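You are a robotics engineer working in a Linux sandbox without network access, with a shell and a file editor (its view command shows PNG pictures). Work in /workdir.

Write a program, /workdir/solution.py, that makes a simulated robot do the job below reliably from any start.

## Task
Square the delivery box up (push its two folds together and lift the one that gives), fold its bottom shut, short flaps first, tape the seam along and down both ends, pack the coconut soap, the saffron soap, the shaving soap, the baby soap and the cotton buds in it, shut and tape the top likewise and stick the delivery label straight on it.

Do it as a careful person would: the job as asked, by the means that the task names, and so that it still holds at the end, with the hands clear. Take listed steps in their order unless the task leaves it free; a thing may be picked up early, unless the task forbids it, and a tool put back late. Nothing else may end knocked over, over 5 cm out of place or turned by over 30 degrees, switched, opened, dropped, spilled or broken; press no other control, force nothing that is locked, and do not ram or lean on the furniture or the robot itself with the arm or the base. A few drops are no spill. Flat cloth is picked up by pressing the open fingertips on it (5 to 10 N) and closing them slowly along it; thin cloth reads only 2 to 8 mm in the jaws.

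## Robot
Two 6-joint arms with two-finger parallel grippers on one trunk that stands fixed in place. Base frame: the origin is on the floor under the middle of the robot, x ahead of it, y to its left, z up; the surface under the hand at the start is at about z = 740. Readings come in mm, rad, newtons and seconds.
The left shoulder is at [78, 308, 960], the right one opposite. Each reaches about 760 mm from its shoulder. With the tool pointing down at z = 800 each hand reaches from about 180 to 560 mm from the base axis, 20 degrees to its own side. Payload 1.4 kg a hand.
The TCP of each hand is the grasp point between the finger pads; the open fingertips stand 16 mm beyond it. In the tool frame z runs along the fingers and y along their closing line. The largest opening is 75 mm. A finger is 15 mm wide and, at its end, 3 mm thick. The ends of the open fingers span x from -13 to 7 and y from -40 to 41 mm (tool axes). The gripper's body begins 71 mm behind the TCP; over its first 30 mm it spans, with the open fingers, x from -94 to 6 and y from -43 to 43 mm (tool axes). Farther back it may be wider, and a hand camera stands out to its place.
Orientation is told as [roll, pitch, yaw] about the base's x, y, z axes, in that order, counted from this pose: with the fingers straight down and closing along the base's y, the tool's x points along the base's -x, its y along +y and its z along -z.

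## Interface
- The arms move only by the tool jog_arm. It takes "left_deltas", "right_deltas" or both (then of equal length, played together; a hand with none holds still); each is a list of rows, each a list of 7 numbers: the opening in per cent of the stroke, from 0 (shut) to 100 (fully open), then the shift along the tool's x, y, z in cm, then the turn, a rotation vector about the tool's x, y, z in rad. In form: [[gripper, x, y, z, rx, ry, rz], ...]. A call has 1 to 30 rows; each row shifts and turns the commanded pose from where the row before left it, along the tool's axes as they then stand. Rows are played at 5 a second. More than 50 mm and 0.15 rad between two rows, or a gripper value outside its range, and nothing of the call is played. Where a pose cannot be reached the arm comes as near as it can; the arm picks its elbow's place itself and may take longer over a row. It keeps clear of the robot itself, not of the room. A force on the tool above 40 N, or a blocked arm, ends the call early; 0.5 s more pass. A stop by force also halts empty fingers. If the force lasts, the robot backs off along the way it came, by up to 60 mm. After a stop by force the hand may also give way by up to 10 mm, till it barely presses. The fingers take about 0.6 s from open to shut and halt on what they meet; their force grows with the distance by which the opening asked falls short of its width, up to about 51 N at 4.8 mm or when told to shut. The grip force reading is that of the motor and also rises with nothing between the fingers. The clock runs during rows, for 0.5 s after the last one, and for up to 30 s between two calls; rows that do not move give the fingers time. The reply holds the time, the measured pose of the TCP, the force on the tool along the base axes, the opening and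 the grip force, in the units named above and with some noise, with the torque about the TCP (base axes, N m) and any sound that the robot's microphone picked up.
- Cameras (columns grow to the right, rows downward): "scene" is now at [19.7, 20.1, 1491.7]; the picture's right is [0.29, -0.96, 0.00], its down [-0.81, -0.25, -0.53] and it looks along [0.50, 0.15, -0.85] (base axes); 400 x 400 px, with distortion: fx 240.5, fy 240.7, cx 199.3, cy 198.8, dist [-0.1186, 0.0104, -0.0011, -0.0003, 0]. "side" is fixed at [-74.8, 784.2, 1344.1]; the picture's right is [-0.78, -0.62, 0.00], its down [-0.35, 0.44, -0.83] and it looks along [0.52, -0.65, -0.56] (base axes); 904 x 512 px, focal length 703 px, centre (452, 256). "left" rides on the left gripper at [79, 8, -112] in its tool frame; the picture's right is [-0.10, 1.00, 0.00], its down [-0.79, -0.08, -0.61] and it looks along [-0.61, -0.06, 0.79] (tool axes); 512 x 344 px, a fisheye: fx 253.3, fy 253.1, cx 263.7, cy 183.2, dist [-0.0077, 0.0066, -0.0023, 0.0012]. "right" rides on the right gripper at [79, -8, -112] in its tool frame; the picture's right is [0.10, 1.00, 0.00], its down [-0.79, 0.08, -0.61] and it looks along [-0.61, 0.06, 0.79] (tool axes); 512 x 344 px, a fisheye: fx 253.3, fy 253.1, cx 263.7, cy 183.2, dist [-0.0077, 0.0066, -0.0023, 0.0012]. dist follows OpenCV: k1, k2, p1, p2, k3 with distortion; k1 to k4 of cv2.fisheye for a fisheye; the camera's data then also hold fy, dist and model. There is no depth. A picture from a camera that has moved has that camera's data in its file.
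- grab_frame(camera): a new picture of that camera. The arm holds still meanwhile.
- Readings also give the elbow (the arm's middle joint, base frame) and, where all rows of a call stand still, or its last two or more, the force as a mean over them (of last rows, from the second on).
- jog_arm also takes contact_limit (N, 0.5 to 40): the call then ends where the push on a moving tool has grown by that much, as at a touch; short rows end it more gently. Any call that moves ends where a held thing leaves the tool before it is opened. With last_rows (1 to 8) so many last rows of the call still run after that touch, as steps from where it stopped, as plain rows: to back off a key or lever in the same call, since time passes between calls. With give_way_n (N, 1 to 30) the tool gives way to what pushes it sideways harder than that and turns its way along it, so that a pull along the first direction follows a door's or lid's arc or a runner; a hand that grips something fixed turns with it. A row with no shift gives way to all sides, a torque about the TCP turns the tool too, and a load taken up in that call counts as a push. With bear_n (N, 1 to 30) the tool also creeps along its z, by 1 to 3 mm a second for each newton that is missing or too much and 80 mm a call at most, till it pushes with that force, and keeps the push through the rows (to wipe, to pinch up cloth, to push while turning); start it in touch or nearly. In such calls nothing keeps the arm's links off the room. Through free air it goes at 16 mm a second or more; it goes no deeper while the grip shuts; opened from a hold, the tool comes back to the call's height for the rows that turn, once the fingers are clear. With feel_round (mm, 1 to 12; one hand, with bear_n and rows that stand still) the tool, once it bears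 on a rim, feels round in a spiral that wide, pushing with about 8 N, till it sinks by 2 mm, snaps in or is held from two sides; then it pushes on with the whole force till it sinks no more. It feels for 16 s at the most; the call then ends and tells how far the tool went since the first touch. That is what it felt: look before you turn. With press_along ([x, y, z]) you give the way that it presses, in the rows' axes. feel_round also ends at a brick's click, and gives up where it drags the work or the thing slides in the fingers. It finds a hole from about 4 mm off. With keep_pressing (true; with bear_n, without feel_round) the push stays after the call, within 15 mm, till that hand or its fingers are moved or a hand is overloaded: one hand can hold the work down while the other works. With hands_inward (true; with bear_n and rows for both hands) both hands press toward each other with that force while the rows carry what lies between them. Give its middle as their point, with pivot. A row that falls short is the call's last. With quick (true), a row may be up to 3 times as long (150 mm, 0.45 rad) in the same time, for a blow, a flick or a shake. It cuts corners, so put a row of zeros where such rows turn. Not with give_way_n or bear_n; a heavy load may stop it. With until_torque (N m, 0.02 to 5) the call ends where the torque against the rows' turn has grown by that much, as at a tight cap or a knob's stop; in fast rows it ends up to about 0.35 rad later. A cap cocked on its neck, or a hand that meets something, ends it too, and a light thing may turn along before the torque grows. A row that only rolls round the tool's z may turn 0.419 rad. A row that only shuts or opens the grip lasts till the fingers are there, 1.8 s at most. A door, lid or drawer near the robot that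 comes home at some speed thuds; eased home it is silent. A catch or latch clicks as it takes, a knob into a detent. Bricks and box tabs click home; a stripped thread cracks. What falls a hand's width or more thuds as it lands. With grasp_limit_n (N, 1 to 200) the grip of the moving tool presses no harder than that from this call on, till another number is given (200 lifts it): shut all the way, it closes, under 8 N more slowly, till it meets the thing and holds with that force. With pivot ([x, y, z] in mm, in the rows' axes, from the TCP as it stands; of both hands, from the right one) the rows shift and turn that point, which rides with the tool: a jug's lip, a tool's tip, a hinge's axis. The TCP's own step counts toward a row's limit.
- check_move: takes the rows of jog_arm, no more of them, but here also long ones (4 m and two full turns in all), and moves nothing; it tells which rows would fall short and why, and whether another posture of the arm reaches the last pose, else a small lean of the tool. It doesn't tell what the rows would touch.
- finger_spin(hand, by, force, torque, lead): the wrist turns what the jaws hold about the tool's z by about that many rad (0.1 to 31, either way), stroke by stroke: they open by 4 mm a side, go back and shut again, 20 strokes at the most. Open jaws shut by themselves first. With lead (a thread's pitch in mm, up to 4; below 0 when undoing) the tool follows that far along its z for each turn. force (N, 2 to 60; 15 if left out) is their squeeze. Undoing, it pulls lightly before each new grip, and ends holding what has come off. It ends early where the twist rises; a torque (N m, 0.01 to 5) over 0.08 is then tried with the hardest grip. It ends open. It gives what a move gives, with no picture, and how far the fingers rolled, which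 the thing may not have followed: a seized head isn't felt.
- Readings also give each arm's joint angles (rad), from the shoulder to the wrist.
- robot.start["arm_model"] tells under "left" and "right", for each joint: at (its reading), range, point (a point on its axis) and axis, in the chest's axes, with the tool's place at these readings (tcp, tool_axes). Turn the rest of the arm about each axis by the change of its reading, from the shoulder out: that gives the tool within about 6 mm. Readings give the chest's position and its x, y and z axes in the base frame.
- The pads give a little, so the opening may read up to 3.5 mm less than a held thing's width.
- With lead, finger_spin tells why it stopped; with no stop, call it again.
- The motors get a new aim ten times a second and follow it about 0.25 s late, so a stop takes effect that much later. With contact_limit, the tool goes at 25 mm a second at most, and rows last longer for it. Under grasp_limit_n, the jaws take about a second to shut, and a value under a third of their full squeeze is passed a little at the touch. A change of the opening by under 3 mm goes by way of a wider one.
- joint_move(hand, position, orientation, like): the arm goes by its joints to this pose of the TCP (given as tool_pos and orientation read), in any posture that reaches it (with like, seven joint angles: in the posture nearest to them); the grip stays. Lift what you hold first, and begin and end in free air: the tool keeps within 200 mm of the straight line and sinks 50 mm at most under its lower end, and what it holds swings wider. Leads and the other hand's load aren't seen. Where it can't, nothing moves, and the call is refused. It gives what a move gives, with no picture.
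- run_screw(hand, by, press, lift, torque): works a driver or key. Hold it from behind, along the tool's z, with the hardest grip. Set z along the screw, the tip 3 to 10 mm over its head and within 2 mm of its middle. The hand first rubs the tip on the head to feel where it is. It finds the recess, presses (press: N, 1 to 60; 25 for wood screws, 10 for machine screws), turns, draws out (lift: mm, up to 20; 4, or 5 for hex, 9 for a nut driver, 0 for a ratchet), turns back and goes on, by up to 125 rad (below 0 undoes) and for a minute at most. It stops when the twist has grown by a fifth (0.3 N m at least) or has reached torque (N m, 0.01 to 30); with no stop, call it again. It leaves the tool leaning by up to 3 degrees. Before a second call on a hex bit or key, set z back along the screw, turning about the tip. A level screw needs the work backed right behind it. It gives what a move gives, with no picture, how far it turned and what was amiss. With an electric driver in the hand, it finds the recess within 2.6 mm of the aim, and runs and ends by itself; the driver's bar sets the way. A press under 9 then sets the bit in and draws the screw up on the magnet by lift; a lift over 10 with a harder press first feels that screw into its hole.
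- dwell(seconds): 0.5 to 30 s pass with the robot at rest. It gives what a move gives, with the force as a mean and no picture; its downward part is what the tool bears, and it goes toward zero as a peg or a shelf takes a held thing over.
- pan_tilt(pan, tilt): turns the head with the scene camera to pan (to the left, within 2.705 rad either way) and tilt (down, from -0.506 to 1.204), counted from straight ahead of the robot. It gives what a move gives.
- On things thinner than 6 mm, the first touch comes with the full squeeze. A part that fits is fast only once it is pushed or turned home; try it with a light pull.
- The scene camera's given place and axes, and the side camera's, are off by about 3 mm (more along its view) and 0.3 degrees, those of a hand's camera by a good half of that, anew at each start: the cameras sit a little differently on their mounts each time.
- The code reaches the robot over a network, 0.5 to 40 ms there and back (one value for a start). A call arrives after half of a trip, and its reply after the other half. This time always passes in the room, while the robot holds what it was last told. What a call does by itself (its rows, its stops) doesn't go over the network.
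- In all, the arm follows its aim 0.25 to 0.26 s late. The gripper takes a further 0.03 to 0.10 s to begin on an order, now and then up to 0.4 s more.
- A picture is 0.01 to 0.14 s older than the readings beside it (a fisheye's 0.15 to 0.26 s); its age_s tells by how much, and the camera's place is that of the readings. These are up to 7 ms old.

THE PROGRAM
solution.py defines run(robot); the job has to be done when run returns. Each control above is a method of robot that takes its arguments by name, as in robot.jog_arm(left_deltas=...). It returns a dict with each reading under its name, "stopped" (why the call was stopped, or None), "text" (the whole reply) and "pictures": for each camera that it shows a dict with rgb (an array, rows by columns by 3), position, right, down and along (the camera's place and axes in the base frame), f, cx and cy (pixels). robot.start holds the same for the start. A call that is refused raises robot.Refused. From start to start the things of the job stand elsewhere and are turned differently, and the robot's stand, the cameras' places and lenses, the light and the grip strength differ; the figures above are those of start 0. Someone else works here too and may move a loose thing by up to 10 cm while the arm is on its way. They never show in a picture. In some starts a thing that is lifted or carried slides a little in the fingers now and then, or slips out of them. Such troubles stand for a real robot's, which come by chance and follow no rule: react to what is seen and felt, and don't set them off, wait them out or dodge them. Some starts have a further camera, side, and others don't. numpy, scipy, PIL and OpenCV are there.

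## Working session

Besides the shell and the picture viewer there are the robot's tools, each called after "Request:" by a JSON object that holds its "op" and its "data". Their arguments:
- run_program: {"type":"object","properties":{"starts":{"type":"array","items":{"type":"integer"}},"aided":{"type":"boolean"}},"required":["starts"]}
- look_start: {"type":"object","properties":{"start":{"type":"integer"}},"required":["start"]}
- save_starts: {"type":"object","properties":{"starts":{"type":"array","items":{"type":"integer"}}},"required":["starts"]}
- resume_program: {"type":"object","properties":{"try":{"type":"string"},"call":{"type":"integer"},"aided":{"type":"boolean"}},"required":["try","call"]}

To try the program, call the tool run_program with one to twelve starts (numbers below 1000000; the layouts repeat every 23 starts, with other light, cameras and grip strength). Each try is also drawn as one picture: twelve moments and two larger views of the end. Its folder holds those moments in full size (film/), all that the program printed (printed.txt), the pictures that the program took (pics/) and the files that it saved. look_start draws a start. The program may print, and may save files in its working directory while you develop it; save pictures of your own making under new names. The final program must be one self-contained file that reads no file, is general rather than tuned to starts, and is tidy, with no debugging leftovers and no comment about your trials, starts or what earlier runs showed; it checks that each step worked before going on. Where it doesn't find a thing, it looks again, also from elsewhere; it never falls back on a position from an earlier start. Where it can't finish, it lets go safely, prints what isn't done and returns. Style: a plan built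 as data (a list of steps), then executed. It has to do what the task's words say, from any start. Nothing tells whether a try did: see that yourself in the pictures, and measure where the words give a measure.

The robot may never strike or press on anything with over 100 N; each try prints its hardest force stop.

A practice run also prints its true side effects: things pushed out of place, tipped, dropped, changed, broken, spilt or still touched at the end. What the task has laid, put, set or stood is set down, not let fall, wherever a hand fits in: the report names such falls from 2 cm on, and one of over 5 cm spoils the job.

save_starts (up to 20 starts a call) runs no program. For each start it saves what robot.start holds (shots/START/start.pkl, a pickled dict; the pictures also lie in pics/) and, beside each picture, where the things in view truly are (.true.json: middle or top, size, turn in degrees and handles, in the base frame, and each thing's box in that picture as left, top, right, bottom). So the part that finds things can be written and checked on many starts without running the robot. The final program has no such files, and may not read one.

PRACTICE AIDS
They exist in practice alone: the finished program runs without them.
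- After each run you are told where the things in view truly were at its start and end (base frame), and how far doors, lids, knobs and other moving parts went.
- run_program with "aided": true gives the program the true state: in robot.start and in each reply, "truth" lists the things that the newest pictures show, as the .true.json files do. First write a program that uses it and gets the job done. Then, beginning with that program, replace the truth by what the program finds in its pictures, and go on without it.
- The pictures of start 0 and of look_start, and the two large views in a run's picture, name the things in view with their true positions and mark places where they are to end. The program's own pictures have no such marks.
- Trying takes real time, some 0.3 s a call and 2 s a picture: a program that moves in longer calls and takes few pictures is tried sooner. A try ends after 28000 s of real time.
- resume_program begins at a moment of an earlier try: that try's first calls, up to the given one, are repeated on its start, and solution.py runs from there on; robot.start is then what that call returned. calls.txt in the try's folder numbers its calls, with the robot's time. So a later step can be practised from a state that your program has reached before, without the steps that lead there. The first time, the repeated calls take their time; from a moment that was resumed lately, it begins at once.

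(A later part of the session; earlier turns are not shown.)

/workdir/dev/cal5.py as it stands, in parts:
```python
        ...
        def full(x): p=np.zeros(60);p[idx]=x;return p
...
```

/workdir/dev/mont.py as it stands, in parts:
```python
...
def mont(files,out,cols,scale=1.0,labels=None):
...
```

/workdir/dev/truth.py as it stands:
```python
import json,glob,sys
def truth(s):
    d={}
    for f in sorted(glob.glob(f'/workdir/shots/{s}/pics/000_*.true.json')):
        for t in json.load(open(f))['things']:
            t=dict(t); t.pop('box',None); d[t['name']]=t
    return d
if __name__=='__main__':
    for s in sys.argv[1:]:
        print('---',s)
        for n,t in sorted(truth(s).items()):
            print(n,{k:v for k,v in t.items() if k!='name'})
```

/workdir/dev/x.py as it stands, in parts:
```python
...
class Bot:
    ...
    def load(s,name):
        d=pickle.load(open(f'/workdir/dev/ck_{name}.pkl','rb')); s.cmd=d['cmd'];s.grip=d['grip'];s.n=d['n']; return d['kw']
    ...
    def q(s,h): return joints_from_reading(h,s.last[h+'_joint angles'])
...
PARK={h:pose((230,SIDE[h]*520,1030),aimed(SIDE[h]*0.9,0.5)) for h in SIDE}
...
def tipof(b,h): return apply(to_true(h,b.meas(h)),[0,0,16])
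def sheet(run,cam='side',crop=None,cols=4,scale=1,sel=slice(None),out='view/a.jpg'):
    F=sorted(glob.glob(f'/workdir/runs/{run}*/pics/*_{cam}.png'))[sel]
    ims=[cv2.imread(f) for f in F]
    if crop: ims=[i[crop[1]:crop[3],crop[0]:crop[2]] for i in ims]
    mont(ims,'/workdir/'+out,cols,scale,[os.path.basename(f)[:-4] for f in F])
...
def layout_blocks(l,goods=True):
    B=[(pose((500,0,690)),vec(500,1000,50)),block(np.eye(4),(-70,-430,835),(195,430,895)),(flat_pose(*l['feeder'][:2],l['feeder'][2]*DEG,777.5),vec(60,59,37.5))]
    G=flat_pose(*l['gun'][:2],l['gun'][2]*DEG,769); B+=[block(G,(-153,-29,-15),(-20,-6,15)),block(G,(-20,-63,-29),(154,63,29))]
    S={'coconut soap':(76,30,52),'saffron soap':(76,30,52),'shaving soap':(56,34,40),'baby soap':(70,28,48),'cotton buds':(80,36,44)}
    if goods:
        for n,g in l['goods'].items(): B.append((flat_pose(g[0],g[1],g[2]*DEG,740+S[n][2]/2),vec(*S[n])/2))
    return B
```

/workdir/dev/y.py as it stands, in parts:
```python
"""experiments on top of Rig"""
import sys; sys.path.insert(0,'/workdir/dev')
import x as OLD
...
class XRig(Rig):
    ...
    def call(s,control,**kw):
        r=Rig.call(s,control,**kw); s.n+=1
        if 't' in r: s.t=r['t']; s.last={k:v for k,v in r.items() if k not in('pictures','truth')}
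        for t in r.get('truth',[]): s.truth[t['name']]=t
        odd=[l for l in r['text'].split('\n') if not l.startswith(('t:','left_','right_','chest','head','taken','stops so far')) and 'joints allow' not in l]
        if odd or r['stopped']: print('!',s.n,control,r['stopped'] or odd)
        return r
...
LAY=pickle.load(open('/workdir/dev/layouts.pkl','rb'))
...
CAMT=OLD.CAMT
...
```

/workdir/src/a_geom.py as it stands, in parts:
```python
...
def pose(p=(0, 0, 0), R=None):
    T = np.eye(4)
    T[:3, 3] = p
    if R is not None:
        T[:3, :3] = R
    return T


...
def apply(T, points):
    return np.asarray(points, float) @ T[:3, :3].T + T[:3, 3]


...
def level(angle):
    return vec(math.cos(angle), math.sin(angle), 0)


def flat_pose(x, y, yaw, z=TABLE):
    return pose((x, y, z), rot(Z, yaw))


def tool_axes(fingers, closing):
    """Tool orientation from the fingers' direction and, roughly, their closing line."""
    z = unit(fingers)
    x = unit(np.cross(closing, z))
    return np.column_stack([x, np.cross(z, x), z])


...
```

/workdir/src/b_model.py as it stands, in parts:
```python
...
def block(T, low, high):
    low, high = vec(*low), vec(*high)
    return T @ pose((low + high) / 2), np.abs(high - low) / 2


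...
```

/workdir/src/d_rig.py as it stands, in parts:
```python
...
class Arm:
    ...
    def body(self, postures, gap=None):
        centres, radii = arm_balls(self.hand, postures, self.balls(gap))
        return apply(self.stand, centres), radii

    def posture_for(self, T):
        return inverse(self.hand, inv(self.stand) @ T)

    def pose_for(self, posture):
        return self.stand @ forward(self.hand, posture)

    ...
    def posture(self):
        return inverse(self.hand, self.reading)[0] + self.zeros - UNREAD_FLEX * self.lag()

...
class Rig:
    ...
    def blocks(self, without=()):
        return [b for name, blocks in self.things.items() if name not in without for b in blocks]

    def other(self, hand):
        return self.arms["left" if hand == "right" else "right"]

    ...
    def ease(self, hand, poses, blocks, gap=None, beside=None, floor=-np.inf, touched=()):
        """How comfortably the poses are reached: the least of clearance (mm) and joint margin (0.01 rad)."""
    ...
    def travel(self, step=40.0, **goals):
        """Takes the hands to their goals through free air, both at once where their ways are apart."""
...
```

View /workdir/start0/pics/000_side.png

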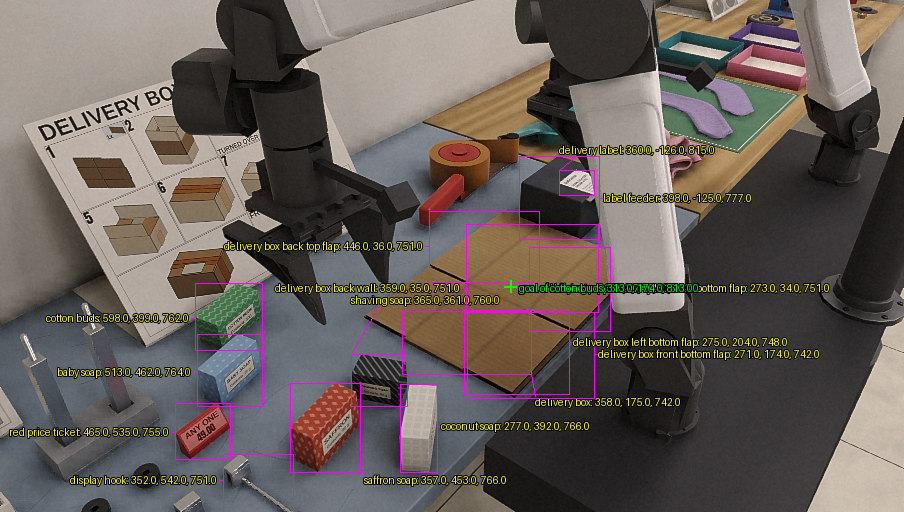

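```bash
cd /workdir && cat > dev/lay.py <<'E'
import sys; sys.path.insert(0,'/workdir/dev')
from y import *
ims=[]
def px(p): return (int((600-p[1])/3.2),int((850-p[0])/3.2))
for k in range(23):
    l=LAY[k]; im=np.full((240,350,3),255,np.uint8)
    for x in range(100,900,100): cv2.line(im,px((x,600)),px((x,-520)),(230,230,230))
    for y in range(-500,700,100): cv2.line(im,px((0,y)),px((850,y)),(230,230,230) if y else (150,150,150))
    B=layout_blocks(l)[1:]+[(flat_pose(*l['box'][:2],l['box'][2]*DEG),vec(170,122,5))]
    for i,(T,h) in enumerate(B):
        c=apply(T,np.array([(1,1,0),(1,-1,0),(-1,-1,0),(-1,1,0)])*h)
        cv2.polylines(im,[np.array([px(p) for p in c])],True,[(0,0,0),(90,90,90),(0,0,255),(0,0,255)][i] if i<4 else ((255,0,0) if i<9 else (0,120,200)),2 if i else 1)
        if 4<=i<9: cv2.putText(im,str(i-3),px(T[:3,3]+(-12,12,0)),0,0.35,(0,0,0))
    cv2.putText(im,str(k),(3,15),0,0.55,(0,0,0),2); ims.append(cv2.copyMakeBorder(im,1,1,1,1,0))
mont(ims,'view/a.jpg',5)
print(LAY[0]); 
E
python3 dev/lay.py; python3 dev/truth.py 0 | cut -c1-330
```

```text
{'box': (np.float64(359.2148147326475), np.float64(104.79601962873038), -89.0), 'gun': (np.int64(616), np.int64(-100), -70), 'feeder': (np.float64(397.97685142672566), np.float64(-124.67381912530496), -88.0), 'goods': {'coconut soap': (277.0, 392.0, -56.0), 'saffron soap': (357.0, 453.0, -81.0), 'shaving soap': (365.0, 361.0, 25.0), 'baby soap': (513.0, 462.0, 101.0), 'cotton buds': (598.0, 399.0, 103.0)}}
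--- 0
baby soap {'centre': [513.0, 462.0, 764.0], 'size': [70.0, 28.0, 48.0], 'yaw': 101.0, 'tilt': 0, 'foot_top_z': [740.0, 788.0]}
coconut soap {'centre': [277.0, 392.0, 766.0], 'size': [76.0, 30.0, 52.0], 'yaw': -56.0, 'tilt': 0, 'foot_top_z': [740.0, 792.0]}
cotton buds {'centre': [598.0, 399.0, 762.0], 'size': [80.0, 36.0, 44.0], 'yaw': 103.0, 'tilt': 0, 'foot_top_z': [740.0, 784.0]}
delivery box {'centre': [358.0, 175.0, 742.0], 'size': [200.0, 101.0, 4.0], 'yaw': -89.0, 'tilt': 0, 'foot_top_z': [740.0, 743.0]}
delivery box back bottom flap {'centre': [273.0, 34.0, 751.0], 'handles': [[246.0, 1.0, 751.0]], 'moves': 'turns', 'axis': [0.01, -1.0, 0.0], 'pivot': [309.0, 34.0, 751.0], 'now': 0.0, 'shut_open': [90.0, 0.0]}
delivery box back top flap {'centre': [446.0, 36.0, 751.0], 'handles': [[473.0, 36.0, 751.0]], 'moves': 'turns', 'axis': [-0.01, 1.0, 0.0], 'pivot': [410.0, 36.0, 751.0], 'now': 0.0, 'shut_open': [90.0, 0.0]}
delivery box back wall {'centre': [359.0, 35.0, 751.0], 'moves': 'turns', 'axis': [-1.0, -0.01, 0.0], 'pivot': [361.0, -65.0, 749.0], 'now': 178.0, 'shut_open': [90.0, 0.0]}
delivery box front bottom flap {'centre': [271.0, 174.0, 742.0], 'handles': [[244.0, 206.0, 742.0]], 'moves': 'turns', 'axis': [-0.01, 1.0, 0.0], 'pivot': [307.0, 174.0, 742.0], 'now': 0.0, 'shut_open': [90.0, 0.0]}
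delivery box inside {'top': [313.0, 174.0, 813.0], 'size': [188.0, 128.0], 'yaw': -89.0}
delivery box left bottom flap {'centre': [275.0, 204.0, 748.0], 'handles': [[248.0, 181.0, 749.0]], 'moves': 'turns', 'axis': [0.01, -1.0, 0.03], 'pivot': [310.0, 204.0, 748.0], 'now': 0.0, 'shut_open': [90.0, 0.0]}
delivery label {'centre': [360.0, -126.0, 815.0], 'size': [58.0, 90.0, 0.0], 'yaw': -88.0, 'tilt': 0, 'foot_top_z': [814.0, 816.0]}
display hook {'centre': [352.0, 542.0, 751.0], 'size': [22.0, 99.0, 24.0], 'yaw': -87.0, 'tilt': 0, 'foot_top_z': [739.0, 763.0]}
label feeder {'centre': [398.0, -125.0, 777.0], 'size': [120.0, 118.0, 75.0], 'yaw': -88.0, 'tilt': 0, 'foot_top_z': [740.0, 815.0]}
red price ticket {'centre': [465.0, 535.0, 755.0], 'size': [54.0, 16.0, 31.0], 'yaw': -87.0, 'tilt': 0, 'foot_top_z': [740.0, 771.0]}
saffron soap {'centre': [357.0, 453.0, 766.0], 'size': [76.0, 30.0, 52.0], 'yaw': -81.0, 'tilt': 0, 'foot_top_z': [740.0, 792.0]}
shaving soap {'centre': [365.0, 361.0, 760.0], 'size': [56.0, 34.0, 40.0], 'yaw': 25.0, 'tilt': 0, 'foot_top_z': [740.0, 780.0]}
```

View /workdir/view/a.jpg

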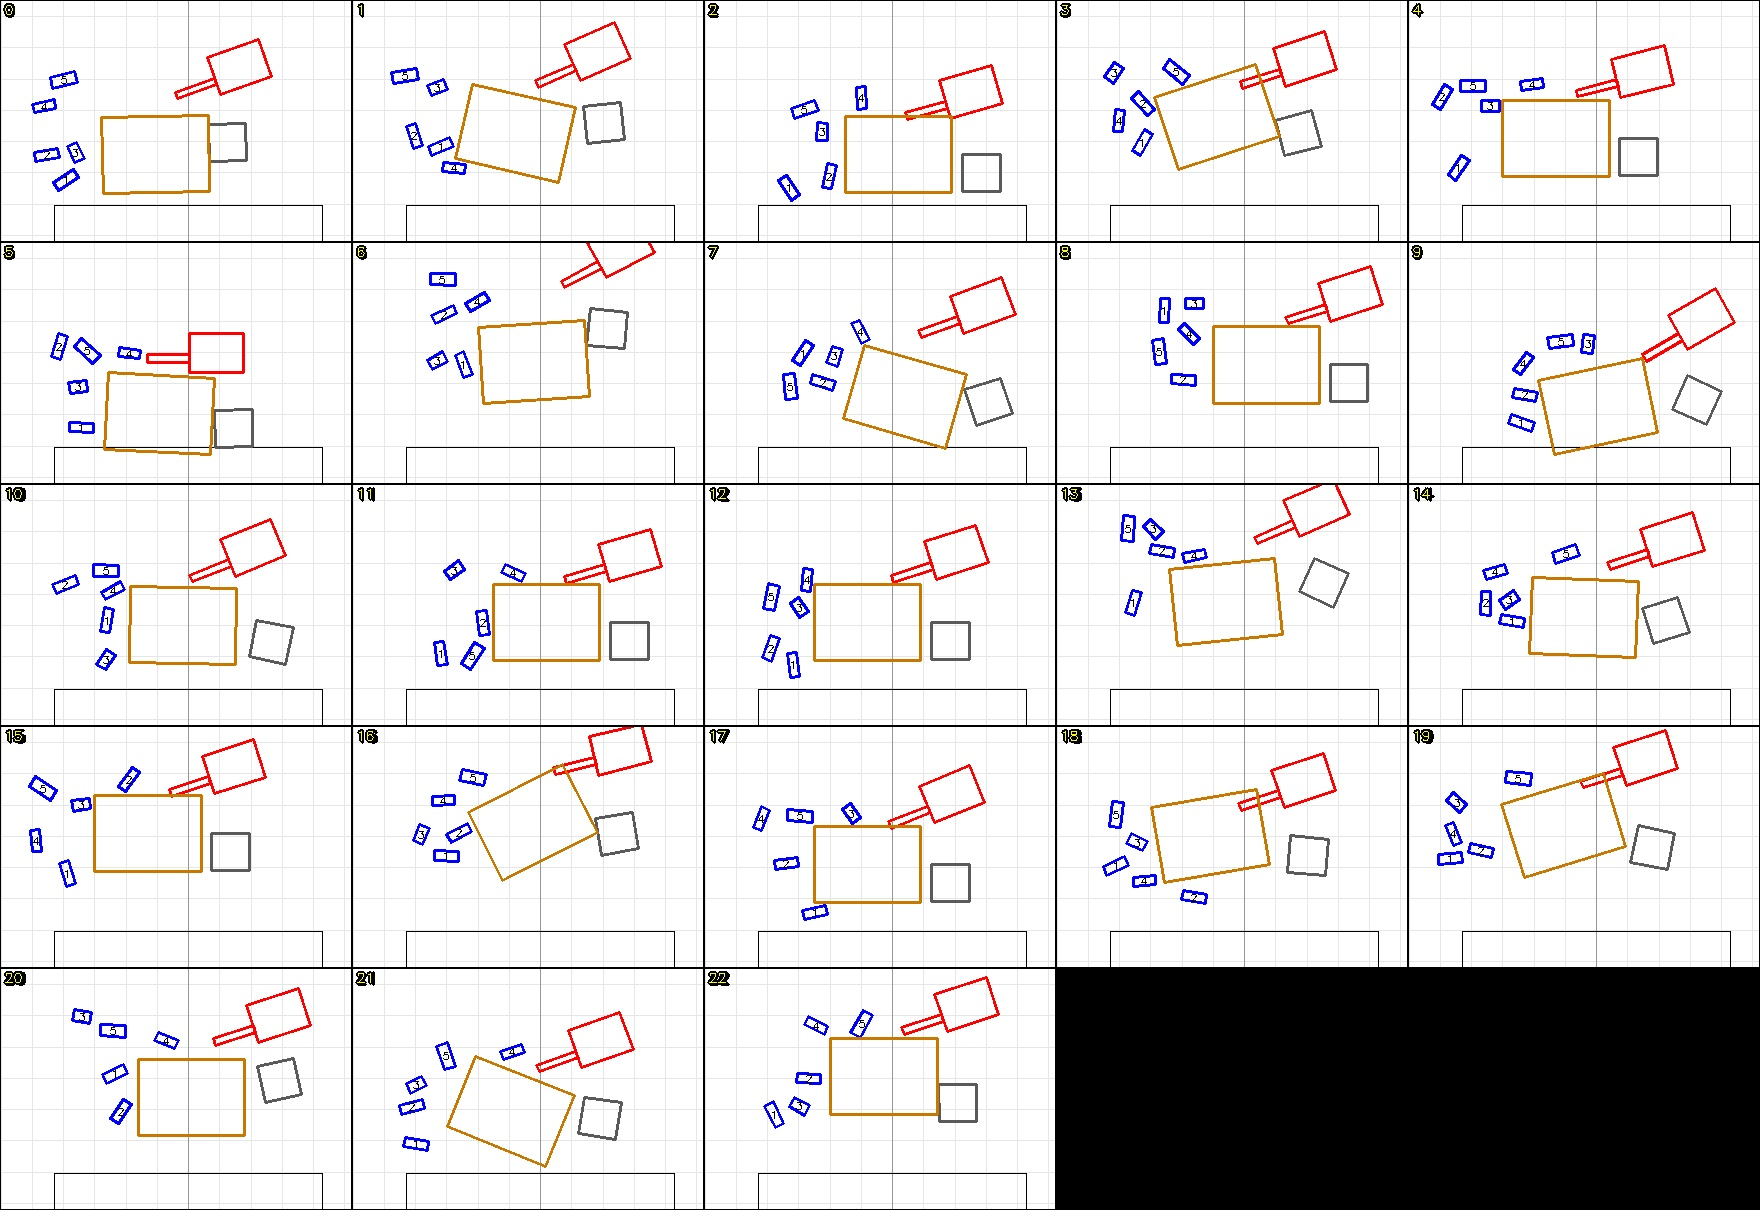

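```bash
cd /workdir && cat > solution.py <<'E'
import sys; sys.path.insert(0,'/workdir/dev')
from y import *
def views_for(g,h,target,count,dist,el):
    a=g.arms[h]; o=g.other(h); bes=o.body(o.posture()); fixed=g.blocks(); pool=[]
    for _ in range(6000):
        v=g.random.uniform((0,el[0],dist[0],-180),(360,el[1],dist[1],180))
        d=level(v[0]*DEG)*np.cos(v[1]*DEG)+Z*np.sin(v[1]*DEG)
        T=pose(target+d*v[2],tool_axes(-d,-Z)@rot(Z,v[3]*DEG)@rot(X,-14*DEG))@inv(CAMT[h])
        if g.ease(h,[T],fixed,None,bes,15)>15: pool.append(a.posture_for(T)[0])
        if len(pool)>=25*count: break
    pool=np.array(pool); ch=[pool[np.abs(pool-pool.mean(0)).sum(1).argmin()]]
    while len(ch)<count: ch.append(pool[cdist(pool,ch).min(1).argmax()])
    print(h,len(pool),_)
    return [a.pose_for(q) for q in sorted(ch,key=lambda q:q[5])]
def run(robot):
    g=XRig(robot); g.truth={}; out=[]
    T=[t for t in robot.start['truth'] if t['name'] in LAY[0]['goods']]
    k=min(range(23),key=lambda k:sum(np.abs(vec(*LAY[k]['goods'][t['name']][:2])-t['centre'][:2]).sum() for t in T)); l=LAY[k]; print(k)
    def look(c):
        r=g.call('grab_frame',camera=c); out.append(dict(cam=c,pic=r['pictures'][c],truth=r['truth'],arms=pickle.loads(pickle.dumps(g.arms))))
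    F=flat_pose(*l['box'][:2],(l['box'][2]+90)*DEG)
    g.things['u']=[block(F,(-150,-900,0),(900,900,85)),block(F,(-150,340,0),(900,900,185)),block(F,(250,-900,0),(900,900,280))]
    g.travel(**PARK); g.call('pan_tilt',pan=0.25,tilt=1.05); look('scene')
    for h in SIDE:
        V=views_for(g,h,F[:3,3],6,(270,360),(42,88))
        if h=='left':
            P=np.array([(*x[:2],770) for x in l['goods'].values()]); P=P[np.argsort(P[:,0])]; Tg=[P[:2].mean(0),P[-2:].mean(0)]
        else: Tg=[vec(*l['gun'][:2],770),vec(*l['feeder'][:2],800)]
        for t in Tg: V+=views_for(g,h,t,1,(240,340),(40,88))
        for T in V: g.travel(**{h:T}); look(h)
        g.travel(**{h:PARK[h]})
    pickle.dump(out,open('survey.pkl','wb')); print(g.t,g.n)
E
```

```text
(no output)
```

Request:
{"op": "run_program", "data": {"starts": [5,2,6,16,7,9,13,0], "aided": true}}

```text
start 5: the program ran to its end; ended at 76 s after 38 calls; force stops 0; side effects: none; picture: runs/056_start5/film.png
truly, at the start (base frame, mm): delivery box middle [307.0, 164.0, 742.0], turned -93.0 degrees; coconut soap middle [260.0, 342.0, 766.0], turned 88.0 degrees; delivery box inside top [262.0, 166.0, 813.0], turned -93.0 degrees; saffron soap middle [519.0, 413.0, 766.0], turned -18.0 degrees; shaving soap middle [389.0, 353.0, 760.0], turned 97.0 degrees; baby soap middle [497.0, 189.0, 764.0], turned 84.0 degrees; cotton buds middle [505.0, 324.0, 762.0], turned 47.0 degrees; delivery label middle [219.0, -145.0, 815.0], turned -89.0 degrees; delivery box back wall middle [300.0, 24.0, 751.0], turned to 178.0 degrees (shut 90.0, open 0.0); delivery box back bottom flap middle [214.0, 28.0, 751.0], turned to 0.0 degrees (shut 90.0, open 0.0); display hook middle [302.0, 492.0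, 751.0], turned -87.0 degrees; delivery box back top flap middle [387.0, 20.0, 751.0], turned to 0.0 degrees (shut 90.0, open 0.0); delivery box front bottom flap middle [220.0, 168.0, 742.0], turned to 0.0 degrees (shut 90.0, open 0.0); delivery box left wall middle [308.0, 194.0, 748.0], turned to 2.0 degrees (shut 90.0, open 0.0); delivery box left bottom flap middle [226.0, 198.0, 748.0], turned to 0.0 degrees (shut 90.0, open 0.0); red price ticket middle [415.0, 485.0, 755.0], turned -87.0 degrees
truly, at the end (base frame, mm): delivery box middle [307.0, 164.0, 742.0], turned -93.0 degrees; coconut soap middle [260.0, 342.0, 766.0], turned 88.0 degrees; delivery box inside top [262.0, 166.0, 813.0], turned -93.0 degrees; saffron soap middle [519.0, 413.0, 766.0], turned -18.0 degrees; shaving soap middle [389.0, 353.0, 760.0], turned 97.0 degrees; baby soap middle [497.0, 189.0, 764.0], turned 84.0 degrees; cotton buds middle [505.0, 324.0, 762.0], turned 47.0 degrees; delivery label middle [219.0, -145.0, 815.0], turned -89.0 degrees; pink face cloth middle [331.0, -471.0, 760.0], its own corners [[265.0, -403.0, 748.0], [256.0, -530.0, 744.0], [408.0, -547.0, 745.0], [409.0, -369.0, 743.0]], 33% lying open; display hook middle [302.0, 492.0, 751.0], turned -87.0 degrees; display hook middle [302.0, 553.0, 751.0], turned -92.0 degrees; display hook middle [302.0, 609.0, 751.0], turned -88.0 degrees; red price ticket middle [415.0, 485.0, 755.0], turned -87.0 degrees; thumb nut middle [415.0, 555.0, 747.0], turned -90.0 degrees; thumb nut middle [415.0, 610.0, 747.0], turned -90.0 degrees; square upright middle [505.0, 525.0, 828.0], turned -90.0 degrees
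truly, parts that move: delivery box back wall turns from 90 (shut) to 0 (open) degrees: 178 at the start, 178 to 178 on the way, 178 at the end; delivery box back bottom flap turns from 90 (shut) to 0 (open) degrees: 0 at the start, 0 to 0 on the way, 0 at the end; delivery box back top flap turns from 90 (shut) to 0 (open) degrees: 0 at the start, 0 to 0 on the way, 0 at the end; delivery box front bottom flap turns from 90 (shut) to 0 (open) degrees: 0 at the start, 0 to 0 on the way, 0 at the end; delivery box left wall turns from 90 (shut) to 0 (open) degrees: 2 at the start, 2 to 2 on the way, 2 at the end; delivery box left bottom flap turns from 90 (shut) to 0 (open) degrees: 0 at the start, 0 to 0 on the way, 0 at the end; delivery box front top flap turns from 90 (shut) to 0 (open) degrees: 0 at the start, 0 to 0 on the way, 0 at the end; delivery box left top flap turns from 90 (shut) to 0 (open) degrees: 0 at the start, 0 to 0 on the way, 0 at the end
5
left 150 780
left 25 133
left 25 400
right 150 1448
right 25 348
right 25 107
75.9 38

start 2: the program ran to its end; ended at 69 s after 38 calls; force stops 0; side effects: none; picture: runs/056_start2/film.png
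truly, at the start (base frame, mm): delivery box middle [360.0, 50.0, 742.0], turned -90.0 degrees; coconut soap middle [253.0, 331.0, 766.0], turned -146.0 degrees; delivery box inside top [315.0, 50.0, 813.0], turned -90.0 degrees; saffron soap middle [289.0, 202.0, 766.0], turned -11.0 degrees; shaving soap middle [432.0, 225.0, 760.0], turned -2.0 degrees; baby soap middle [539.0, 99.0, 764.0], turned -176.0 degrees; cotton buds middle [503.0, 281.0, 762.0], turned -71.0 degrees; delivery label middle [263.0, -285.0, 815.0], turned -90.0 degrees; delivery box back bottom flap middle [274.0, -90.0, 751.0], turned to 0.0 degrees (shut 90.0, open 0.0); delivery box back wall middle [360.0, -90.0, 751.0], turned to 178.0 degrees (shut 90.0, open 0.0); delivery box front bottom flap middle [274.0, 50.0, 742.0], turned to 0.0 degrees (shut 90.0, open 0.0); delivery box left bottom flap middle [278.0, 80.0, 748.0], turned to 0.0 degrees (shut 90.0, open 0.0); delivery box left wall middle [360.0, 80.0, 748.0], turned to 2.0 degrees (shut 90.0, open 0.0); delivery box back top flap middle [446.0, -90.0, 751.0], turned to 0.0 degrees (shut 90.0, open 0.0); label feeder middle [301.0, -285.0, 777.0], turned -90.0 degrees; delivery box front top flap middle [446.0, 50.0, 742.0], turned to 0.0 degrees (shut 90.0, open 0.0)
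truly, at the end (base frame, mm): delivery box middle [360.0, 50.0, 742.0], turned -90.0 degrees; coconut soap middle [253.0, 331.0, 766.0], turned -146.0 degrees; delivery box inside top [315.0, 50.0, 813.0], turned -90.0 degrees; saffron soap middle [289.0, 202.0, 766.0], turned -11.0 degrees; shaving soap middle [432.0, 225.0, 760.0], turned -2.0 degrees; baby soap middle [539.0, 99.0, 764.0], turned -176.0 degrees; cotton buds middle [503.0, 281.0, 762.0], turned -71.0 degrees; delivery label middle [263.0, -285.0, 815.0], turned -90.0 degrees; pink face cloth middle [331.0, -571.0, 760.0], its own corners [[266.0, -503.0, 748.0], [257.0, -630.0, 744.0], [409.0, -647.0, 745.0], [409.0, -469.0, 743.0]], 33% lying open; display hook middle [302.0, 509.0, 751.0], turned -88.0 degrees; display hook middle [302.0, 454.0, 751.0], turned -92.0 degrees; display hook middle [302.0, 392.0, 751.0], turned -87.0 degrees; header sign middle [298.0, 710.0, 778.0], turned -91.0 degrees; thumb nut middle [415.0, 510.0, 747.0], turned -90.0 degrees; cross bar middle [240.0, 710.0, 752.0], turned -89.0 degrees; thumb nut middle [415.0, 455.0, 747.0], turned -90.0 degrees
truly, parts that move: delivery box back bottom flap turns from 90 (shut) to 0 (open) degrees: 0 at the start, 0 to 0 on the way, 0 at the end; delivery box back wall turns from 90 (shut) to 0 (open) degrees: 178 at the start, 178 to 178 on the way, 178 at the end; delivery box front bottom flap turns from 90 (shut) to 0 (open) degrees: 0 at the start, 0 to 0 on the way, 0 at the end; delivery box left bottom flap turns from 90 (shut) to 0 (open) degrees: 0 at the start, 0 to 0 on the way, 0 at the end; delivery box left wall turns from 90 (shut) to 0 (open) degrees: 2 at the start, 2 to 2 on the way, 2 at the end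; delivery box back top flap turns from 90 (shut) to 0 (open) degrees: 0 at the start, 0 to 0 on the way, 0 at the end; delivery box front top flap turns from 90 (shut) to 0 (open) degrees: 0 at the start, 0 to 0 on the way, 0 at the end; delivery box left top flap turns from 90 (shut) to 0 (open) degrees: 0 at the start, 0 to 0 on the way, 0 at the end
2
left 150 1015
left 25 197
left 25 237
right 150 864
right 25 250
right 25 130
68.9 38

start 6: the program ran to its end; ended at 76 s after 38 calls; force stops 0; side effects: none; picture: runs/056_start6/film.png
truly, at the start (base frame, mm): delivery box middle [465.0, 90.0, 742.0], turned -86.0 degrees; coconut soap middle [461.0, 246.0, 766.0], turned 20.0 degrees; delivery box inside top [420.0, 87.0, 813.0], turned -86.0 degrees; saffron soap middle [621.0, 308.0, 766.0], turned 115.0 degrees; shaving soap middle [473.0, 329.0, 760.0], turned 120.0 degrees; baby soap middle [661.0, 202.0, 764.0], turned -60.0 degrees; cotton buds middle [734.0, 313.0, 762.0], turned 89.0 degrees; delivery label middle [538.0, -210.0, 815.0], turned -96.0 degrees; delivery box back bottom flap middle [388.0, -55.0, 751.0], turned to 0.0 degrees (shut 90.0, open 0.0); delivery box front bottom flap middle [379.0, 84.0, 742.0], turned to 0.0 degrees (shut 90.0, open 0.0); delivery box left bottom flap middle [381.0, 114.0, 748.0], turned to 0.0 degrees (shut 90.0, open 0.0); delivery box back wall middle [474.0, -50.0, 751.0], turned to 178.0 degrees (shut 90.0, open 0.0); delivery box left wall middle [463.0, 120.0, 748.0], turned to 2.0 degrees (shut 90.0, open 0.0); delivery box back top flap middle [560.0, -44.0, 751.0], turned to 0.0 degrees (shut 90.0, open 0.0); delivery box left top flap middle [545.0, 125.0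, 748.0], turned to 0.0 degrees (shut 90.0, open 0.0); delivery box front top flap middle [551.0, 95.0, 742.0], turned to 0.0 degrees (shut 90.0, open 0.0)
truly, at the end (base frame, mm): delivery box middle [465.0, 90.0, 742.0], turned -86.0 degrees; coconut soap middle [461.0, 246.0, 766.0], turned 20.0 degrees; delivery box inside top [420.0, 87.0, 813.0], turned -86.0 degrees; saffron soap middle [621.0, 308.0, 766.0], turned 115.0 degrees; shaving soap middle [473.0, 329.0, 760.0], turned 120.0 degrees; baby soap middle [661.0, 202.0, 764.0], turned -60.0 degrees; cotton buds middle [734.0, 313.0, 762.0], turned 89.0 degrees; delivery label middle [538.0, -210.0, 815.0], turned -96.0 degrees; display hook middle [502.0, 503.0, 751.0], turned -92.0 degrees; display hook middle [502.0, 559.0, 751.0], turned -88.0 degrees; display hook middle [502.0, 442.0, 751.0], turned -87.0 degrees; pink face cloth middle [531.0, -521.0, 760.0], its own corners [[465.0, -453.0, 748.0], [456.0, -580.0, 744.0], [608.0, -597.0, 745.0], [609.0, -419.0, 743.0]], 33% lying open; cross bar middle [440.0, 760.0, 752.0], turned -89.0 degrees; header sign middle [498.0, 760.0, 778.0], turned -91.0 degrees
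truly, parts that move: delivery box back bottom flap turns from 90 (shut) to 0 (open) degrees: 0 at the start, 0 to 0 on the way, 0 at the end; delivery box front bottom flap turns from 90 (shut) to 0 (open) degrees: 0 at the start, 0 to 0 on the way, 0 at the end; delivery box left bottom flap turns from 90 (shut) to 0 (open) degrees: 0 at the start, 0 to 0 on the way, 0 at the end; delivery box back wall turns from 90 (shut) to 0 (open) degrees: 178 at the start, 178 to 178 on the way, 178 at the end; delivery box left wall turns from 90 (shut) to 0 (open) degrees: 2 at the start, 2 to 2 on the way, 2 at the end; delivery box back top flap turns from 90 (shut) to 0 (open) degrees: 0 at the start, 0 to 0 on the way, 0 at the end; delivery box left top flap turns from 90 (shut) to 0 (open) degrees: 0 at the start, 0 to 0 on the way, 0 at the end; delivery box front top flap turns from 90 (shut) to 0 (open) degrees: 0 at the start, 0 to 0 on the way, 0 at the end
6
left 150 1139
left 25 214
left 25 908
right 150 1318
right 5 5999
right 25 285
76.0 38

start 16: the program ran to its end; ended at 73 s after 38 calls; force stops 0; side effects: none; picture: runs/056_start16/film.png
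truly, at the start (base frame, mm): delivery box middle [512.0, 87.0, 742.0], turned -63.0 degrees; coconut soap middle [437.0, 301.0, 766.0], turned -92.0 degrees; delivery box inside top [473.0, 67.0, 814.0], turned -63.0 degrees; saffron soap middle [511.0, 260.0, 766.0], turned 119.0 degrees; shaving soap middle [506.0, 381.0, 760.0], turned 157.0 degrees; baby soap middle [615.0, 310.0, 764.0], turned -88.0 degrees; cotton buds middle [688.0, 216.0, 762.0], turned -103.0 degrees; delivery label middle [471.0, -251.0, 815.0], turned -80.0 degrees; delivery box left bottom flap middle [425.0, 77.0, 748.0], turned to 0.0 degrees (shut 90.0, open 0.0); delivery box front bottom flap middle [435.0, 48.0, 742.0], turned to 0.0 degrees (shut 90.0, open 0.0); delivery box back bottom flap middle [498.0, -77.0, 750.0], turned to 0.0 degrees (shut 90.0, open 0.0); delivery box left wall middle [499.0, 114.0, 748.0], turned to 2.0 degrees (shut 90.0, open 0.0); delivery box back wall middle [575.0, -38.0, 750.0], turned to 178.0 degrees (shut 90.0, open 0.0); label feeder middle [508.0, -245.0, 777.0], turned -80.0 degrees; delivery box left top flap middle [572.0, 151.0, 748.0], turned to 0.0 degrees (shut 90.0, open 0.0); display hook middle [502.0, 442.0, 751.0], turned -87.0 degrees
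truly, at the end (base frame, mm): delivery box middle [512.0, 87.0, 742.0], turned -63.0 degrees; coconut soap middle [437.0, 301.0, 766.0], turned -92.0 degrees; delivery box inside top [473.0, 67.0, 814.0], turned -63.0 degrees; saffron soap middle [511.0, 260.0, 766.0], turned 119.0 degrees; shaving soap middle [506.0, 381.0, 760.0], turned 157.0 degrees; baby soap middle [615.0, 310.0, 764.0], turned -88.0 degrees; cotton buds middle [688.0, 216.0, 762.0], turned -103.0 degrees; delivery label middle [471.0, -251.0, 815.0], turned -80.0 degrees; pink face cloth middle [531.0, -521.0, 760.0], its own corners [[466.0, -453.0, 748.0], [457.0, -580.0, 744.0], [609.0, -597.0, 745.0], [609.0, -419.0, 743.0]], 33% lying open; display hook middle [502.0, 504.0, 751.0], turned -92.0 degrees; display hook middle [502.0, 559.0, 751.0], turned -88.0 degrees; display hook middle [502.0, 442.0, 751.0], turned -87.0 degrees; cross bar middle [440.0, 760.0, 752.0], turned -89.0 degrees; header sign middle [498.0, 760.0, 778.0], turned -91.0 degrees
truly, parts that move: delivery box left bottom flap turns from 90 (shut) to 0 (open) degrees: 0 at the start, 0 to 0 on the way, 0 at the end; delivery box front bottom flap turns from 90 (shut) to 0 (open) degrees: 0 at the start, 0 to 0 on the way, 0 at the end; delivery box back bottom flap turns from 90 (shut) to 0 (open) degrees: 0 at the start, 0 to 0 on the way, 0 at the end; delivery box left wall turns from 90 (shut) to 0 (open) degrees: 2 at the start, 2 to 2 on the way, 2 at the end; delivery box back wall turns from 90 (shut) to 0 (open) degrees: 178 at the start, 178 to 178 on the way, 178 at the end; delivery box left top flap turns from 90 (shut) to 0 (open) degrees: 0 at the start, 0 to 0 on the way, 0 at the end; delivery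 box front top flap turns from 90 (shut) to 0 (open) degrees: 0 at the start, 0 to 0 on the way, 0 at the end; delivery box back top flap turns from 90 (shut) to 0 (open) degrees: 0 at the start, 0 to 0 on the way, 0 at the end
16
left 150 1916
left 25 551
left 25 844
right 150 2383
right 25 3312
right 25 180
73.1 38

start 7: the program ran to its end; ended at 72 s after 39 calls; force stops 0; side effects: none; picture: runs/056_start7/film.png
truly, at the start (base frame, mm): delivery box middle [377.0, 29.0, 742.0], turned -106.0 degrees; coconut soap middle [497.0, 286.0, 766.0], turned -32.0 degrees; delivery box inside top [334.0, 41.0, 813.0], turned -106.0 degrees; saffron soap middle [403.0, 223.0, 766.0], turned -107.0 degrees; shaving soap middle [488.0, 185.0, 760.0], turned 162.0 degrees; baby soap middle [566.0, 103.0, 764.0], turned -153.0 degrees; cotton buds middle [390.0, 327.0, 762.0], turned -175.0 degrees; delivery label middle [306.0, -319.0, 815.0], turned -72.0 degrees; delivery box back bottom flap middle [256.0, -83.0, 751.0], turned to 0.0 degrees (shut 90.0, open 0.0); delivery box right bottom flap middle [252.0, -113.0, 744.0], turned to -0.0 degrees (shut 90.0, open 0.0); delivery box back wall middle [339.0, -106.0, 751.0], turned to 178.0 degrees (shut 90.0, open 0.0); delivery box front bottom flap middle [294.0, 52.0, 742.0], turned to 0.0 degrees (shut 90.0, open 0.0); delivery box right wall middle [331.0, -135.0, 744.0], turned to 2.0 degrees (shut 90.0, open 0.0); delivery box left bottom flap middle [306.0, 80.0, 748.0], turned to 0.0 degrees (shut 90.0, open 0.0); delivery box left wall middle [385.0, 58.0, 748.0], turned to 2.0 degrees (shut 90.0, open 0.0); display hook middle [352.0, 392.0, 751.0], turned -87.0 degrees
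truly, at the end (base frame, mm): delivery box middle [377.0, 29.0, 742.0], turned -106.0 degrees; coconut soap middle [497.0, 286.0, 766.0], turned -32.0 degrees; delivery box inside top [334.0, 41.0, 813.0], turned -106.0 degrees; saffron soap middle [403.0, 223.0, 766.0], turned -107.0 degrees; shaving soap middle [488.0, 185.0, 760.0], turned 162.0 degrees; baby soap middle [566.0, 103.0, 764.0], turned -153.0 degrees; cotton buds middle [390.0, 327.0, 762.0], turned -175.0 degrees; delivery label middle [306.0, -319.0, 815.0], turned -72.0 degrees; pink face cloth middle [381.0, -571.0, 760.0], its own corners [[316.0, -503.0, 748.0], [307.0, -630.0, 744.0], [459.0, -647.0, 745.0], [459.0, -469.0, 743.0]], 33% lying open; display hook middle [352.0, 509.0, 751.0], turned -88.0 degrees; display hook middle [352.0, 454.0, 751.0], turned -92.0 degrees; label feeder middle [342.0, -307.0, 777.0], turned -72.0 degrees; header sign middle [348.0, 710.0, 778.0], turned -91.0 degrees; display hook middle [352.0, 392.0, 751.0], turned -87.0 degrees; cross bar middle [290.0, 710.0, 752.0], turned -89.0 degrees; thumb nut middle [465.0, 510.0, 747.0], turned -90.0 degrees
truly, parts that move: delivery box back bottom flap turns from 90 (shut) to 0 (open) degrees: 0 at the start, 0 to 0 on the way, 0 at the end; delivery box right bottom flap turns from 90 (shut) to 0 (open) degrees: -0 at the start, -0 to -0 on the way, -0 at the end; delivery box back wall turns from 90 (shut) to 0 (open) degrees: 178 at the start, 178 to 178 on the way, 178 at the end; delivery box front bottom flap turns from 90 (shut) to 0 (open) degrees: 0 at the start, 0 to 0 on the way, 0 at the end; delivery box right wall turns from 90 (shut) to 0 (open) degrees: 2 at the start, 2 to 2 on the way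, 2 at the end; delivery box left bottom flap turns from 90 (shut) to 0 (open) degrees: 0 at the start, 0 to 0 on the way, 0 at the end; delivery box left wall turns from 90 (shut) to 0 (open) degrees: 2 at the start, 2 to 2 on the way, 2 at the end; delivery box left top flap turns from 90 (shut) to 0 (open) degrees: 0 at the start, 0 to 0 on the way, 0 at the end
7
left 150 1035
left 25 288
left 25 278
right 150 914
right 25 4674
right 25 98
72.1 39

start 9: the program ran to its end; ended at 72 s after 38 calls; force stops 0; side effects: none; picture: runs/056_start9/film.png
truly, at the start (base frame, mm): delivery box middle [312.0, 64.0, 742.0], turned -78.0 degrees; coconut soap middle [274.0, 240.0, 766.0], turned -108.0 degrees; delivery box inside top [268.0, 54.0, 813.0], turned -78.0 degrees; saffron soap middle [363.0, 229.0, 766.0], turned 80.0 degrees; shaving soap middle [527.0, 27.0, 760.0], turned 174.0 degrees; baby soap middle [465.0, 234.0, 764.0], turned 142.0 degrees; cotton buds middle [535.0, 114.0, 762.0], turned 97.0 degrees; delivery label middle [312.0, -307.0, 815.0], turned -114.0 degrees; delivery box back bottom flap middle [257.0, -91.0, 751.0], turned to 0.0 degrees (shut 90.0, open 0.0); delivery box back wall middle [342.0, -73.0, 751.0], turned to 178.0 degrees (shut 90.0, open 0.0); delivery box right bottom flap middle [267.0, -120.0, 744.0], turned to -0.0 degrees (shut 90.0, open 0.0); delivery box right wall middle [348.0, -103.0, 744.0], turned to 2.0 degrees (shut 90.0, open 0.0); delivery box front bottom flap middle [227.0, 45.0, 742.0], turned to 0.0 degrees (shut 90.0, open 0.0); delivery box left bottom flap middle [225.0, 75.0, 748.0], turned to 0.0 degrees (shut 90.0, open 0.0); delivery box back top flap middle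 [426.0, -55.0, 751.0], turned to 0.0 degrees (shut 90.0, open 0.0); delivery box left wall middle [305.0, 93.0, 748.0], turned to 2.0 degrees (shut 90.0, open 0.0)
truly, at the end (base frame, mm): delivery box middle [312.0, 64.0, 742.0], turned -78.0 degrees; coconut soap middle [274.0, 240.0, 766.0], turned -108.0 degrees; delivery box inside top [268.0, 54.0, 813.0], turned -78.0 degrees; saffron soap middle [363.0, 229.0, 766.0], turned 80.0 degrees; shaving soap middle [527.0, 27.0, 760.0], turned 174.0 degrees; baby soap middle [465.0, 234.0, 764.0], turned 142.0 degrees; cotton buds middle [535.0, 114.0, 762.0], turned 97.0 degrees; delivery label middle [312.0, -307.0, 815.0], turned -114.0 degrees; pink face cloth middle [331.0, -621.0, 760.0], its own corners [[266.0, -553.0, 748.0], [257.0, -680.0, 744.0], [409.0, -697.0, 745.0], [409.0, -519.0, 743.0]], 33% lying open; header sign middle [298.0, 660.0, 778.0], turned -91.0 degrees; display hook middle [302.0, 459.0, 751.0], turned -88.0 degrees; cross bar middle [240.0, 660.0, 752.0], turned -89.0 degrees; label feeder middle [346.0, -322.0, 777.0], turned -114.0 degrees; display hook middle [302.0, 404.0, 751.0], turned -92.0 degrees; thumb nut middle [415.0, 460.0, 747.0], turned -90.0 degrees; display hook middle [302.0, 342.0, 751.0], turned -87.0 degrees
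truly, parts that move: delivery box back bottom flap turns from 90 (shut) to 0 (open) degrees: 0 at the start, 0 to 0 on the way, 0 at the end; delivery box back wall turns from 90 (shut) to 0 (open) degrees: 178 at the start, 178 to 178 on the way, 178 at the end; delivery box right bottom flap turns from 90 (shut) to 0 (open) degrees: -0 at the start, -0 to -0 on the way, -0 at the end; delivery box right wall turns from 90 (shut) to 0 (open) degrees: 2 at the start, 2 to 2 on the way, 2 at the end; delivery box front bottom flap turns from 90 (shut) to 0 (open) degrees: 0 at the start, 0 to 0 on the way, 0 at the end; delivery box left bottom flap turns from 90 (shut) to 0 (open) degrees: 0 at the start, 0 to 0 on the way, 0 at the end; delivery box back top flap turns from 90 (shut) to 0 (open) degrees: 0 at the start, 0 to 0 on the way, 0 at the end; delivery box left wall turns from 90 (shut) to 0 (open) degrees: 2 at the start, 2 to 2 on the way, 2 at the end
9
left 150 1008
left 25 170
left 25 446
right 150 901
right 25 197
right 25 96
71.5 38

start 13: the program ran to its end; ended at 77 s after 39 calls; force stops 0; side effects: none; picture: runs/056_start13/film.png
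truly, at the start (base frame, mm): delivery box middle [468.0, 129.0, 742.0], turned -84.0 degrees; coconut soap middle [473.0, 356.0, 766.0], turned 163.0 degrees; delivery box inside top [424.0, 124.0, 813.0], turned -84.0 degrees; saffron soap middle [639.0, 263.0, 766.0], turned -99.0 degrees; shaving soap middle [709.0, 292.0, 760.0], turned -136.0 degrees; baby soap middle [624.0, 160.0, 764.0], turned 101.0 degrees; cotton buds middle [710.0, 372.0, 762.0], turned 177.0 degrees; delivery label middle [503.0, -238.0, 815.0], turned -115.0 degrees; delivery box left bottom flap middle [383.0, 151.0, 748.0], turned to 0.0 degrees (shut 90.0, open 0.0); delivery box back bottom flap middle [396.0, -19.0, 751.0], turned to 0.0 degrees (shut 90.0, open 0.0); delivery box right bottom flap middle [403.0, -49.0, 744.0], turned to -0.0 degrees (shut 90.0, open 0.0); delivery box left wall middle [465.0, 159.0, 748.0], turned to 2.0 degrees (shut 90.0, open 0.0); delivery box front bottom flap middle [382.0, 120.0, 742.0], turned to 0.0 degrees (shut 90.0, open 0.0); display hook middle [502.0, 442.0, 751.0], turned -87.0 degrees; delivery box back wall middle [482.0, -10.0, 751.0], turned to 178.0 degrees (shut 90.0, open 0.0); delivery box left top flap middle [547.0, 167.0, 748.0], turned to 0.0 degrees (shut 90.0, open 0.0)
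truly, at the end (base frame, mm): delivery box middle [468.0, 129.0, 742.0], turned -84.0 degrees; coconut soap middle [473.0, 356.0, 766.0], turned 163.0 degrees; delivery box inside top [424.0, 124.0, 813.0], turned -84.0 degrees; saffron soap middle [639.0, 263.0, 766.0], turned -99.0 degrees; shaving soap middle [709.0, 292.0, 760.0], turned -136.0 degrees; baby soap middle [624.0, 160.0, 764.0], turned 101.0 degrees; cotton buds middle [710.0, 372.0, 762.0], turned 177.0 degrees; delivery label middle [503.0, -238.0, 815.0], turned -115.0 degrees; display hook middle [502.0, 504.0, 751.0], turned -92.0 degrees; display hook middle [502.0, 559.0, 751.0], turned -88.0 degrees; pink face cloth middle [531.0, -521.0, 760.0], its own corners [[466.0, -453.0, 748.0], [457.0, -580.0, 744.0], [609.0, -597.0, 745.0], [609.0, -419.0, 743.0]], 33% lying open; display hook middle [502.0, 442.0, 751.0], turned -87.0 degrees; cross bar middle [440.0, 760.0, 752.0], turned -89.0 degrees; header sign middle [498.0, 760.0, 778.0], turned -91.0 degrees
truly, parts that move: delivery box left bottom flap turns from 90 (shut) to 0 (open) degrees: 0 at the start, 0 to 0 on the way, 0 at the end; delivery box back bottom flap turns from 90 (shut) to 0 (open) degrees: 0 at the start, 0 to 0 on the way, 0 at the end; delivery box right bottom flap turns from 90 (shut) to 0 (open) degrees: -0 at the start, -0 to -0 on the way, -0 at the end; delivery box left wall turns from 90 (shut) to 0 (open) degrees: 2 at the start, 2 to 2 on the way, 2 at the end; delivery box front bottom flap turns from 90 (shut) to 0 (open) degrees: 0 at the start, 0 to 0 on the way, 0 at the end; delivery box back wall turns from 90 (shut) to 0 (open) degrees: 178 at the start, 178 to 178 on the way, 178 at the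 end; delivery box left top flap turns from 90 (shut) to 0 (open) degrees: 0 at the start, 0 to 0 on the way, 0 at the end; delivery box front top flap turns from 90 (shut) to 0 (open) degrees: 0 at the start, 0 to 0 on the way, 0 at the end
13
left 150 1015
left 25 318
left 25 1828
right 150 1656
right 25 3525
right 25 154
76.7 39

start 0: the program ran to its end; ended at 77 s after 38 calls; force stops 0; side effects: none; picture: runs/056_start0/film.png
truly, at the start (base frame, mm): delivery box middle [358.0, 175.0, 742.0], turned -89.0 degrees; coconut soap middle [277.0, 392.0, 766.0], turned -56.0 degrees; delivery box inside top [313.0, 174.0, 813.0], turned -89.0 degrees; saffron soap middle [357.0, 453.0, 766.0], turned -81.0 degrees; shaving soap middle [365.0, 361.0, 760.0], turned 25.0 degrees; baby soap middle [513.0, 462.0, 764.0], turned 101.0 degrees; cotton buds middle [598.0, 399.0, 762.0], turned 103.0 degrees; delivery label middle [360.0, -126.0, 815.0], turned -88.0 degrees; delivery box back bottom flap middle [273.0, 34.0, 751.0], turned to 0.0 degrees (shut 90.0, open 0.0); delivery box back wall middle [359.0, 35.0, 751.0], turned to 178.0 degrees (shut 90.0, open 0.0); display hook middle [352.0, 542.0, 751.0], turned -87.0 degrees; delivery box front bottom flap middle [271.0, 174.0, 742.0], turned to 0.0 degrees (shut 90.0, open 0.0); label feeder middle [398.0, -125.0, 777.0], turned -88.0 degrees; delivery box back top flap middle [446.0, 36.0, 751.0], turned to 0.0 degrees (shut 90.0, open 0.0); red price ticket middle [465.0, 535.0, 755.0], turned -87.0 degrees; delivery box left bottom flap middle [275.0, 204.0, 748.0], turned to 0.0 degrees (shut 90.0, open 0.0)
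truly, at the end (base frame, mm): delivery box middle [358.0, 175.0, 742.0], turned -89.0 degrees; coconut soap middle [277.0, 392.0, 766.0], turned -56.0 degrees; delivery box inside top [313.0, 174.0, 813.0], turned -89.0 degrees; saffron soap middle [357.0, 453.0, 766.0], turned -81.0 degrees; shaving soap middle [365.0, 361.0, 760.0], turned 25.0 degrees; baby soap middle [513.0, 462.0, 764.0], turned 101.0 degrees; cotton buds middle [598.0, 399.0, 762.0], turned 103.0 degrees; delivery label middle [360.0, -126.0, 815.0], turned -88.0 degrees; display hook middle [352.0, 542.0, 751.0], turned -87.0 degrees; display hook middle [352.0, 603.0, 751.0], turned -92.0 degrees; pink face cloth middle [381.0, -421.0, 760.0], its own corners [[315.0, -353.0, 748.0], [306.0, -480.0, 744.0], [458.0, -497.0, 745.0], [459.0, -319.0, 743.0]], 33% lying open; display hook middle [352.0, 659.0, 751.0], turned -88.0 degrees; red price ticket middle [465.0, 535.0, 755.0], turned -87.0 degrees; thumb nut middle [465.0, 605.0, 747.0], turned -90.0 degrees; purple bath sock middle [430.0, -674.0, 745.0], its own corners (two of the hem, then the upper outer ends) [[311.0, -576.0, 748.0], [400.0, -739.0, 746.0], [582.0, -737.0, 747.0], [579.0, -675.0, 750.0]], the middle of its top edge [414.0, -656.0, 745.0], 100% lying open; square upright middle [555.0, 575.0, 828.0], turned -90.0 degrees
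truly, parts that move: delivery box back bottom flap turns from 90 (shut) to 0 (open) degrees: 0 at the start, 0 to 0 on the way, 0 at the end; delivery box back wall turns from 90 (shut) to 0 (open) degrees: 178 at the start, 178 to 178 on the way, 178 at the end; delivery box front bottom flap turns from 90 (shut) to 0 (open) degrees: 0 at the start, 0 to 0 on the way, 0 at the end; delivery box back top flap turns from 90 (shut) to 0 (open) degrees: 0 at the start, 0 to 0 on the way, 0 at the end; delivery box left bottom flap turns from 90 (shut) to 0 (open) degrees: 0 at the start, 0 to 0 on the way, 0 at the end; delivery box left wall turns from 90 (shut) to 0 (open) degrees: 2 at the start, 2 to 2 on the way, 2 at the end; delivery box front top flap turns from 90 (shut) to 0 (open) degrees: 0 at the start, 0 to 0 on the way, 0 at the end; delivery box left top flap turns from 90 (shut) to 0 (open) degrees: 0 at the start, 0 to 0 on the way, 0 at the end
0
left 150 751
left 25 227
left 25 1112
right 150 1270
right 25 862
right 25 106
77.4 38
```

```bash
ls /workdir/runs | tail -8
```

```text
056_start0
056_start13
056_start16
056_start2
056_start5
056_start6
056_start7
056_start9
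```

```bash
cd /workdir && cat > dev/sv.py <<'E'
import sys; sys.path.insert(0,'/workdir/dev')
from y import *
KS=[5,2,6,16,7,9,13,0]
def survey(k): return pickle.load(open(f'/workdir/runs/056_start{k}/survey.pkl','rb'))
E
python3 -c "
import sys; sys.path.insert(0,'dev')
from sv import *
mont([survey(k)[0]['pic']['rgb'][:,:,::-1].copy() for k in KS],'view/a.jpg',4,1.1,[str(k) for k in KS])
mont([e['pic']['rgb'][:,:,::-1].copy() for e in survey(7)[1:]],'view/b.jpg',4,0.85)
"
```

```text
(no output)
```

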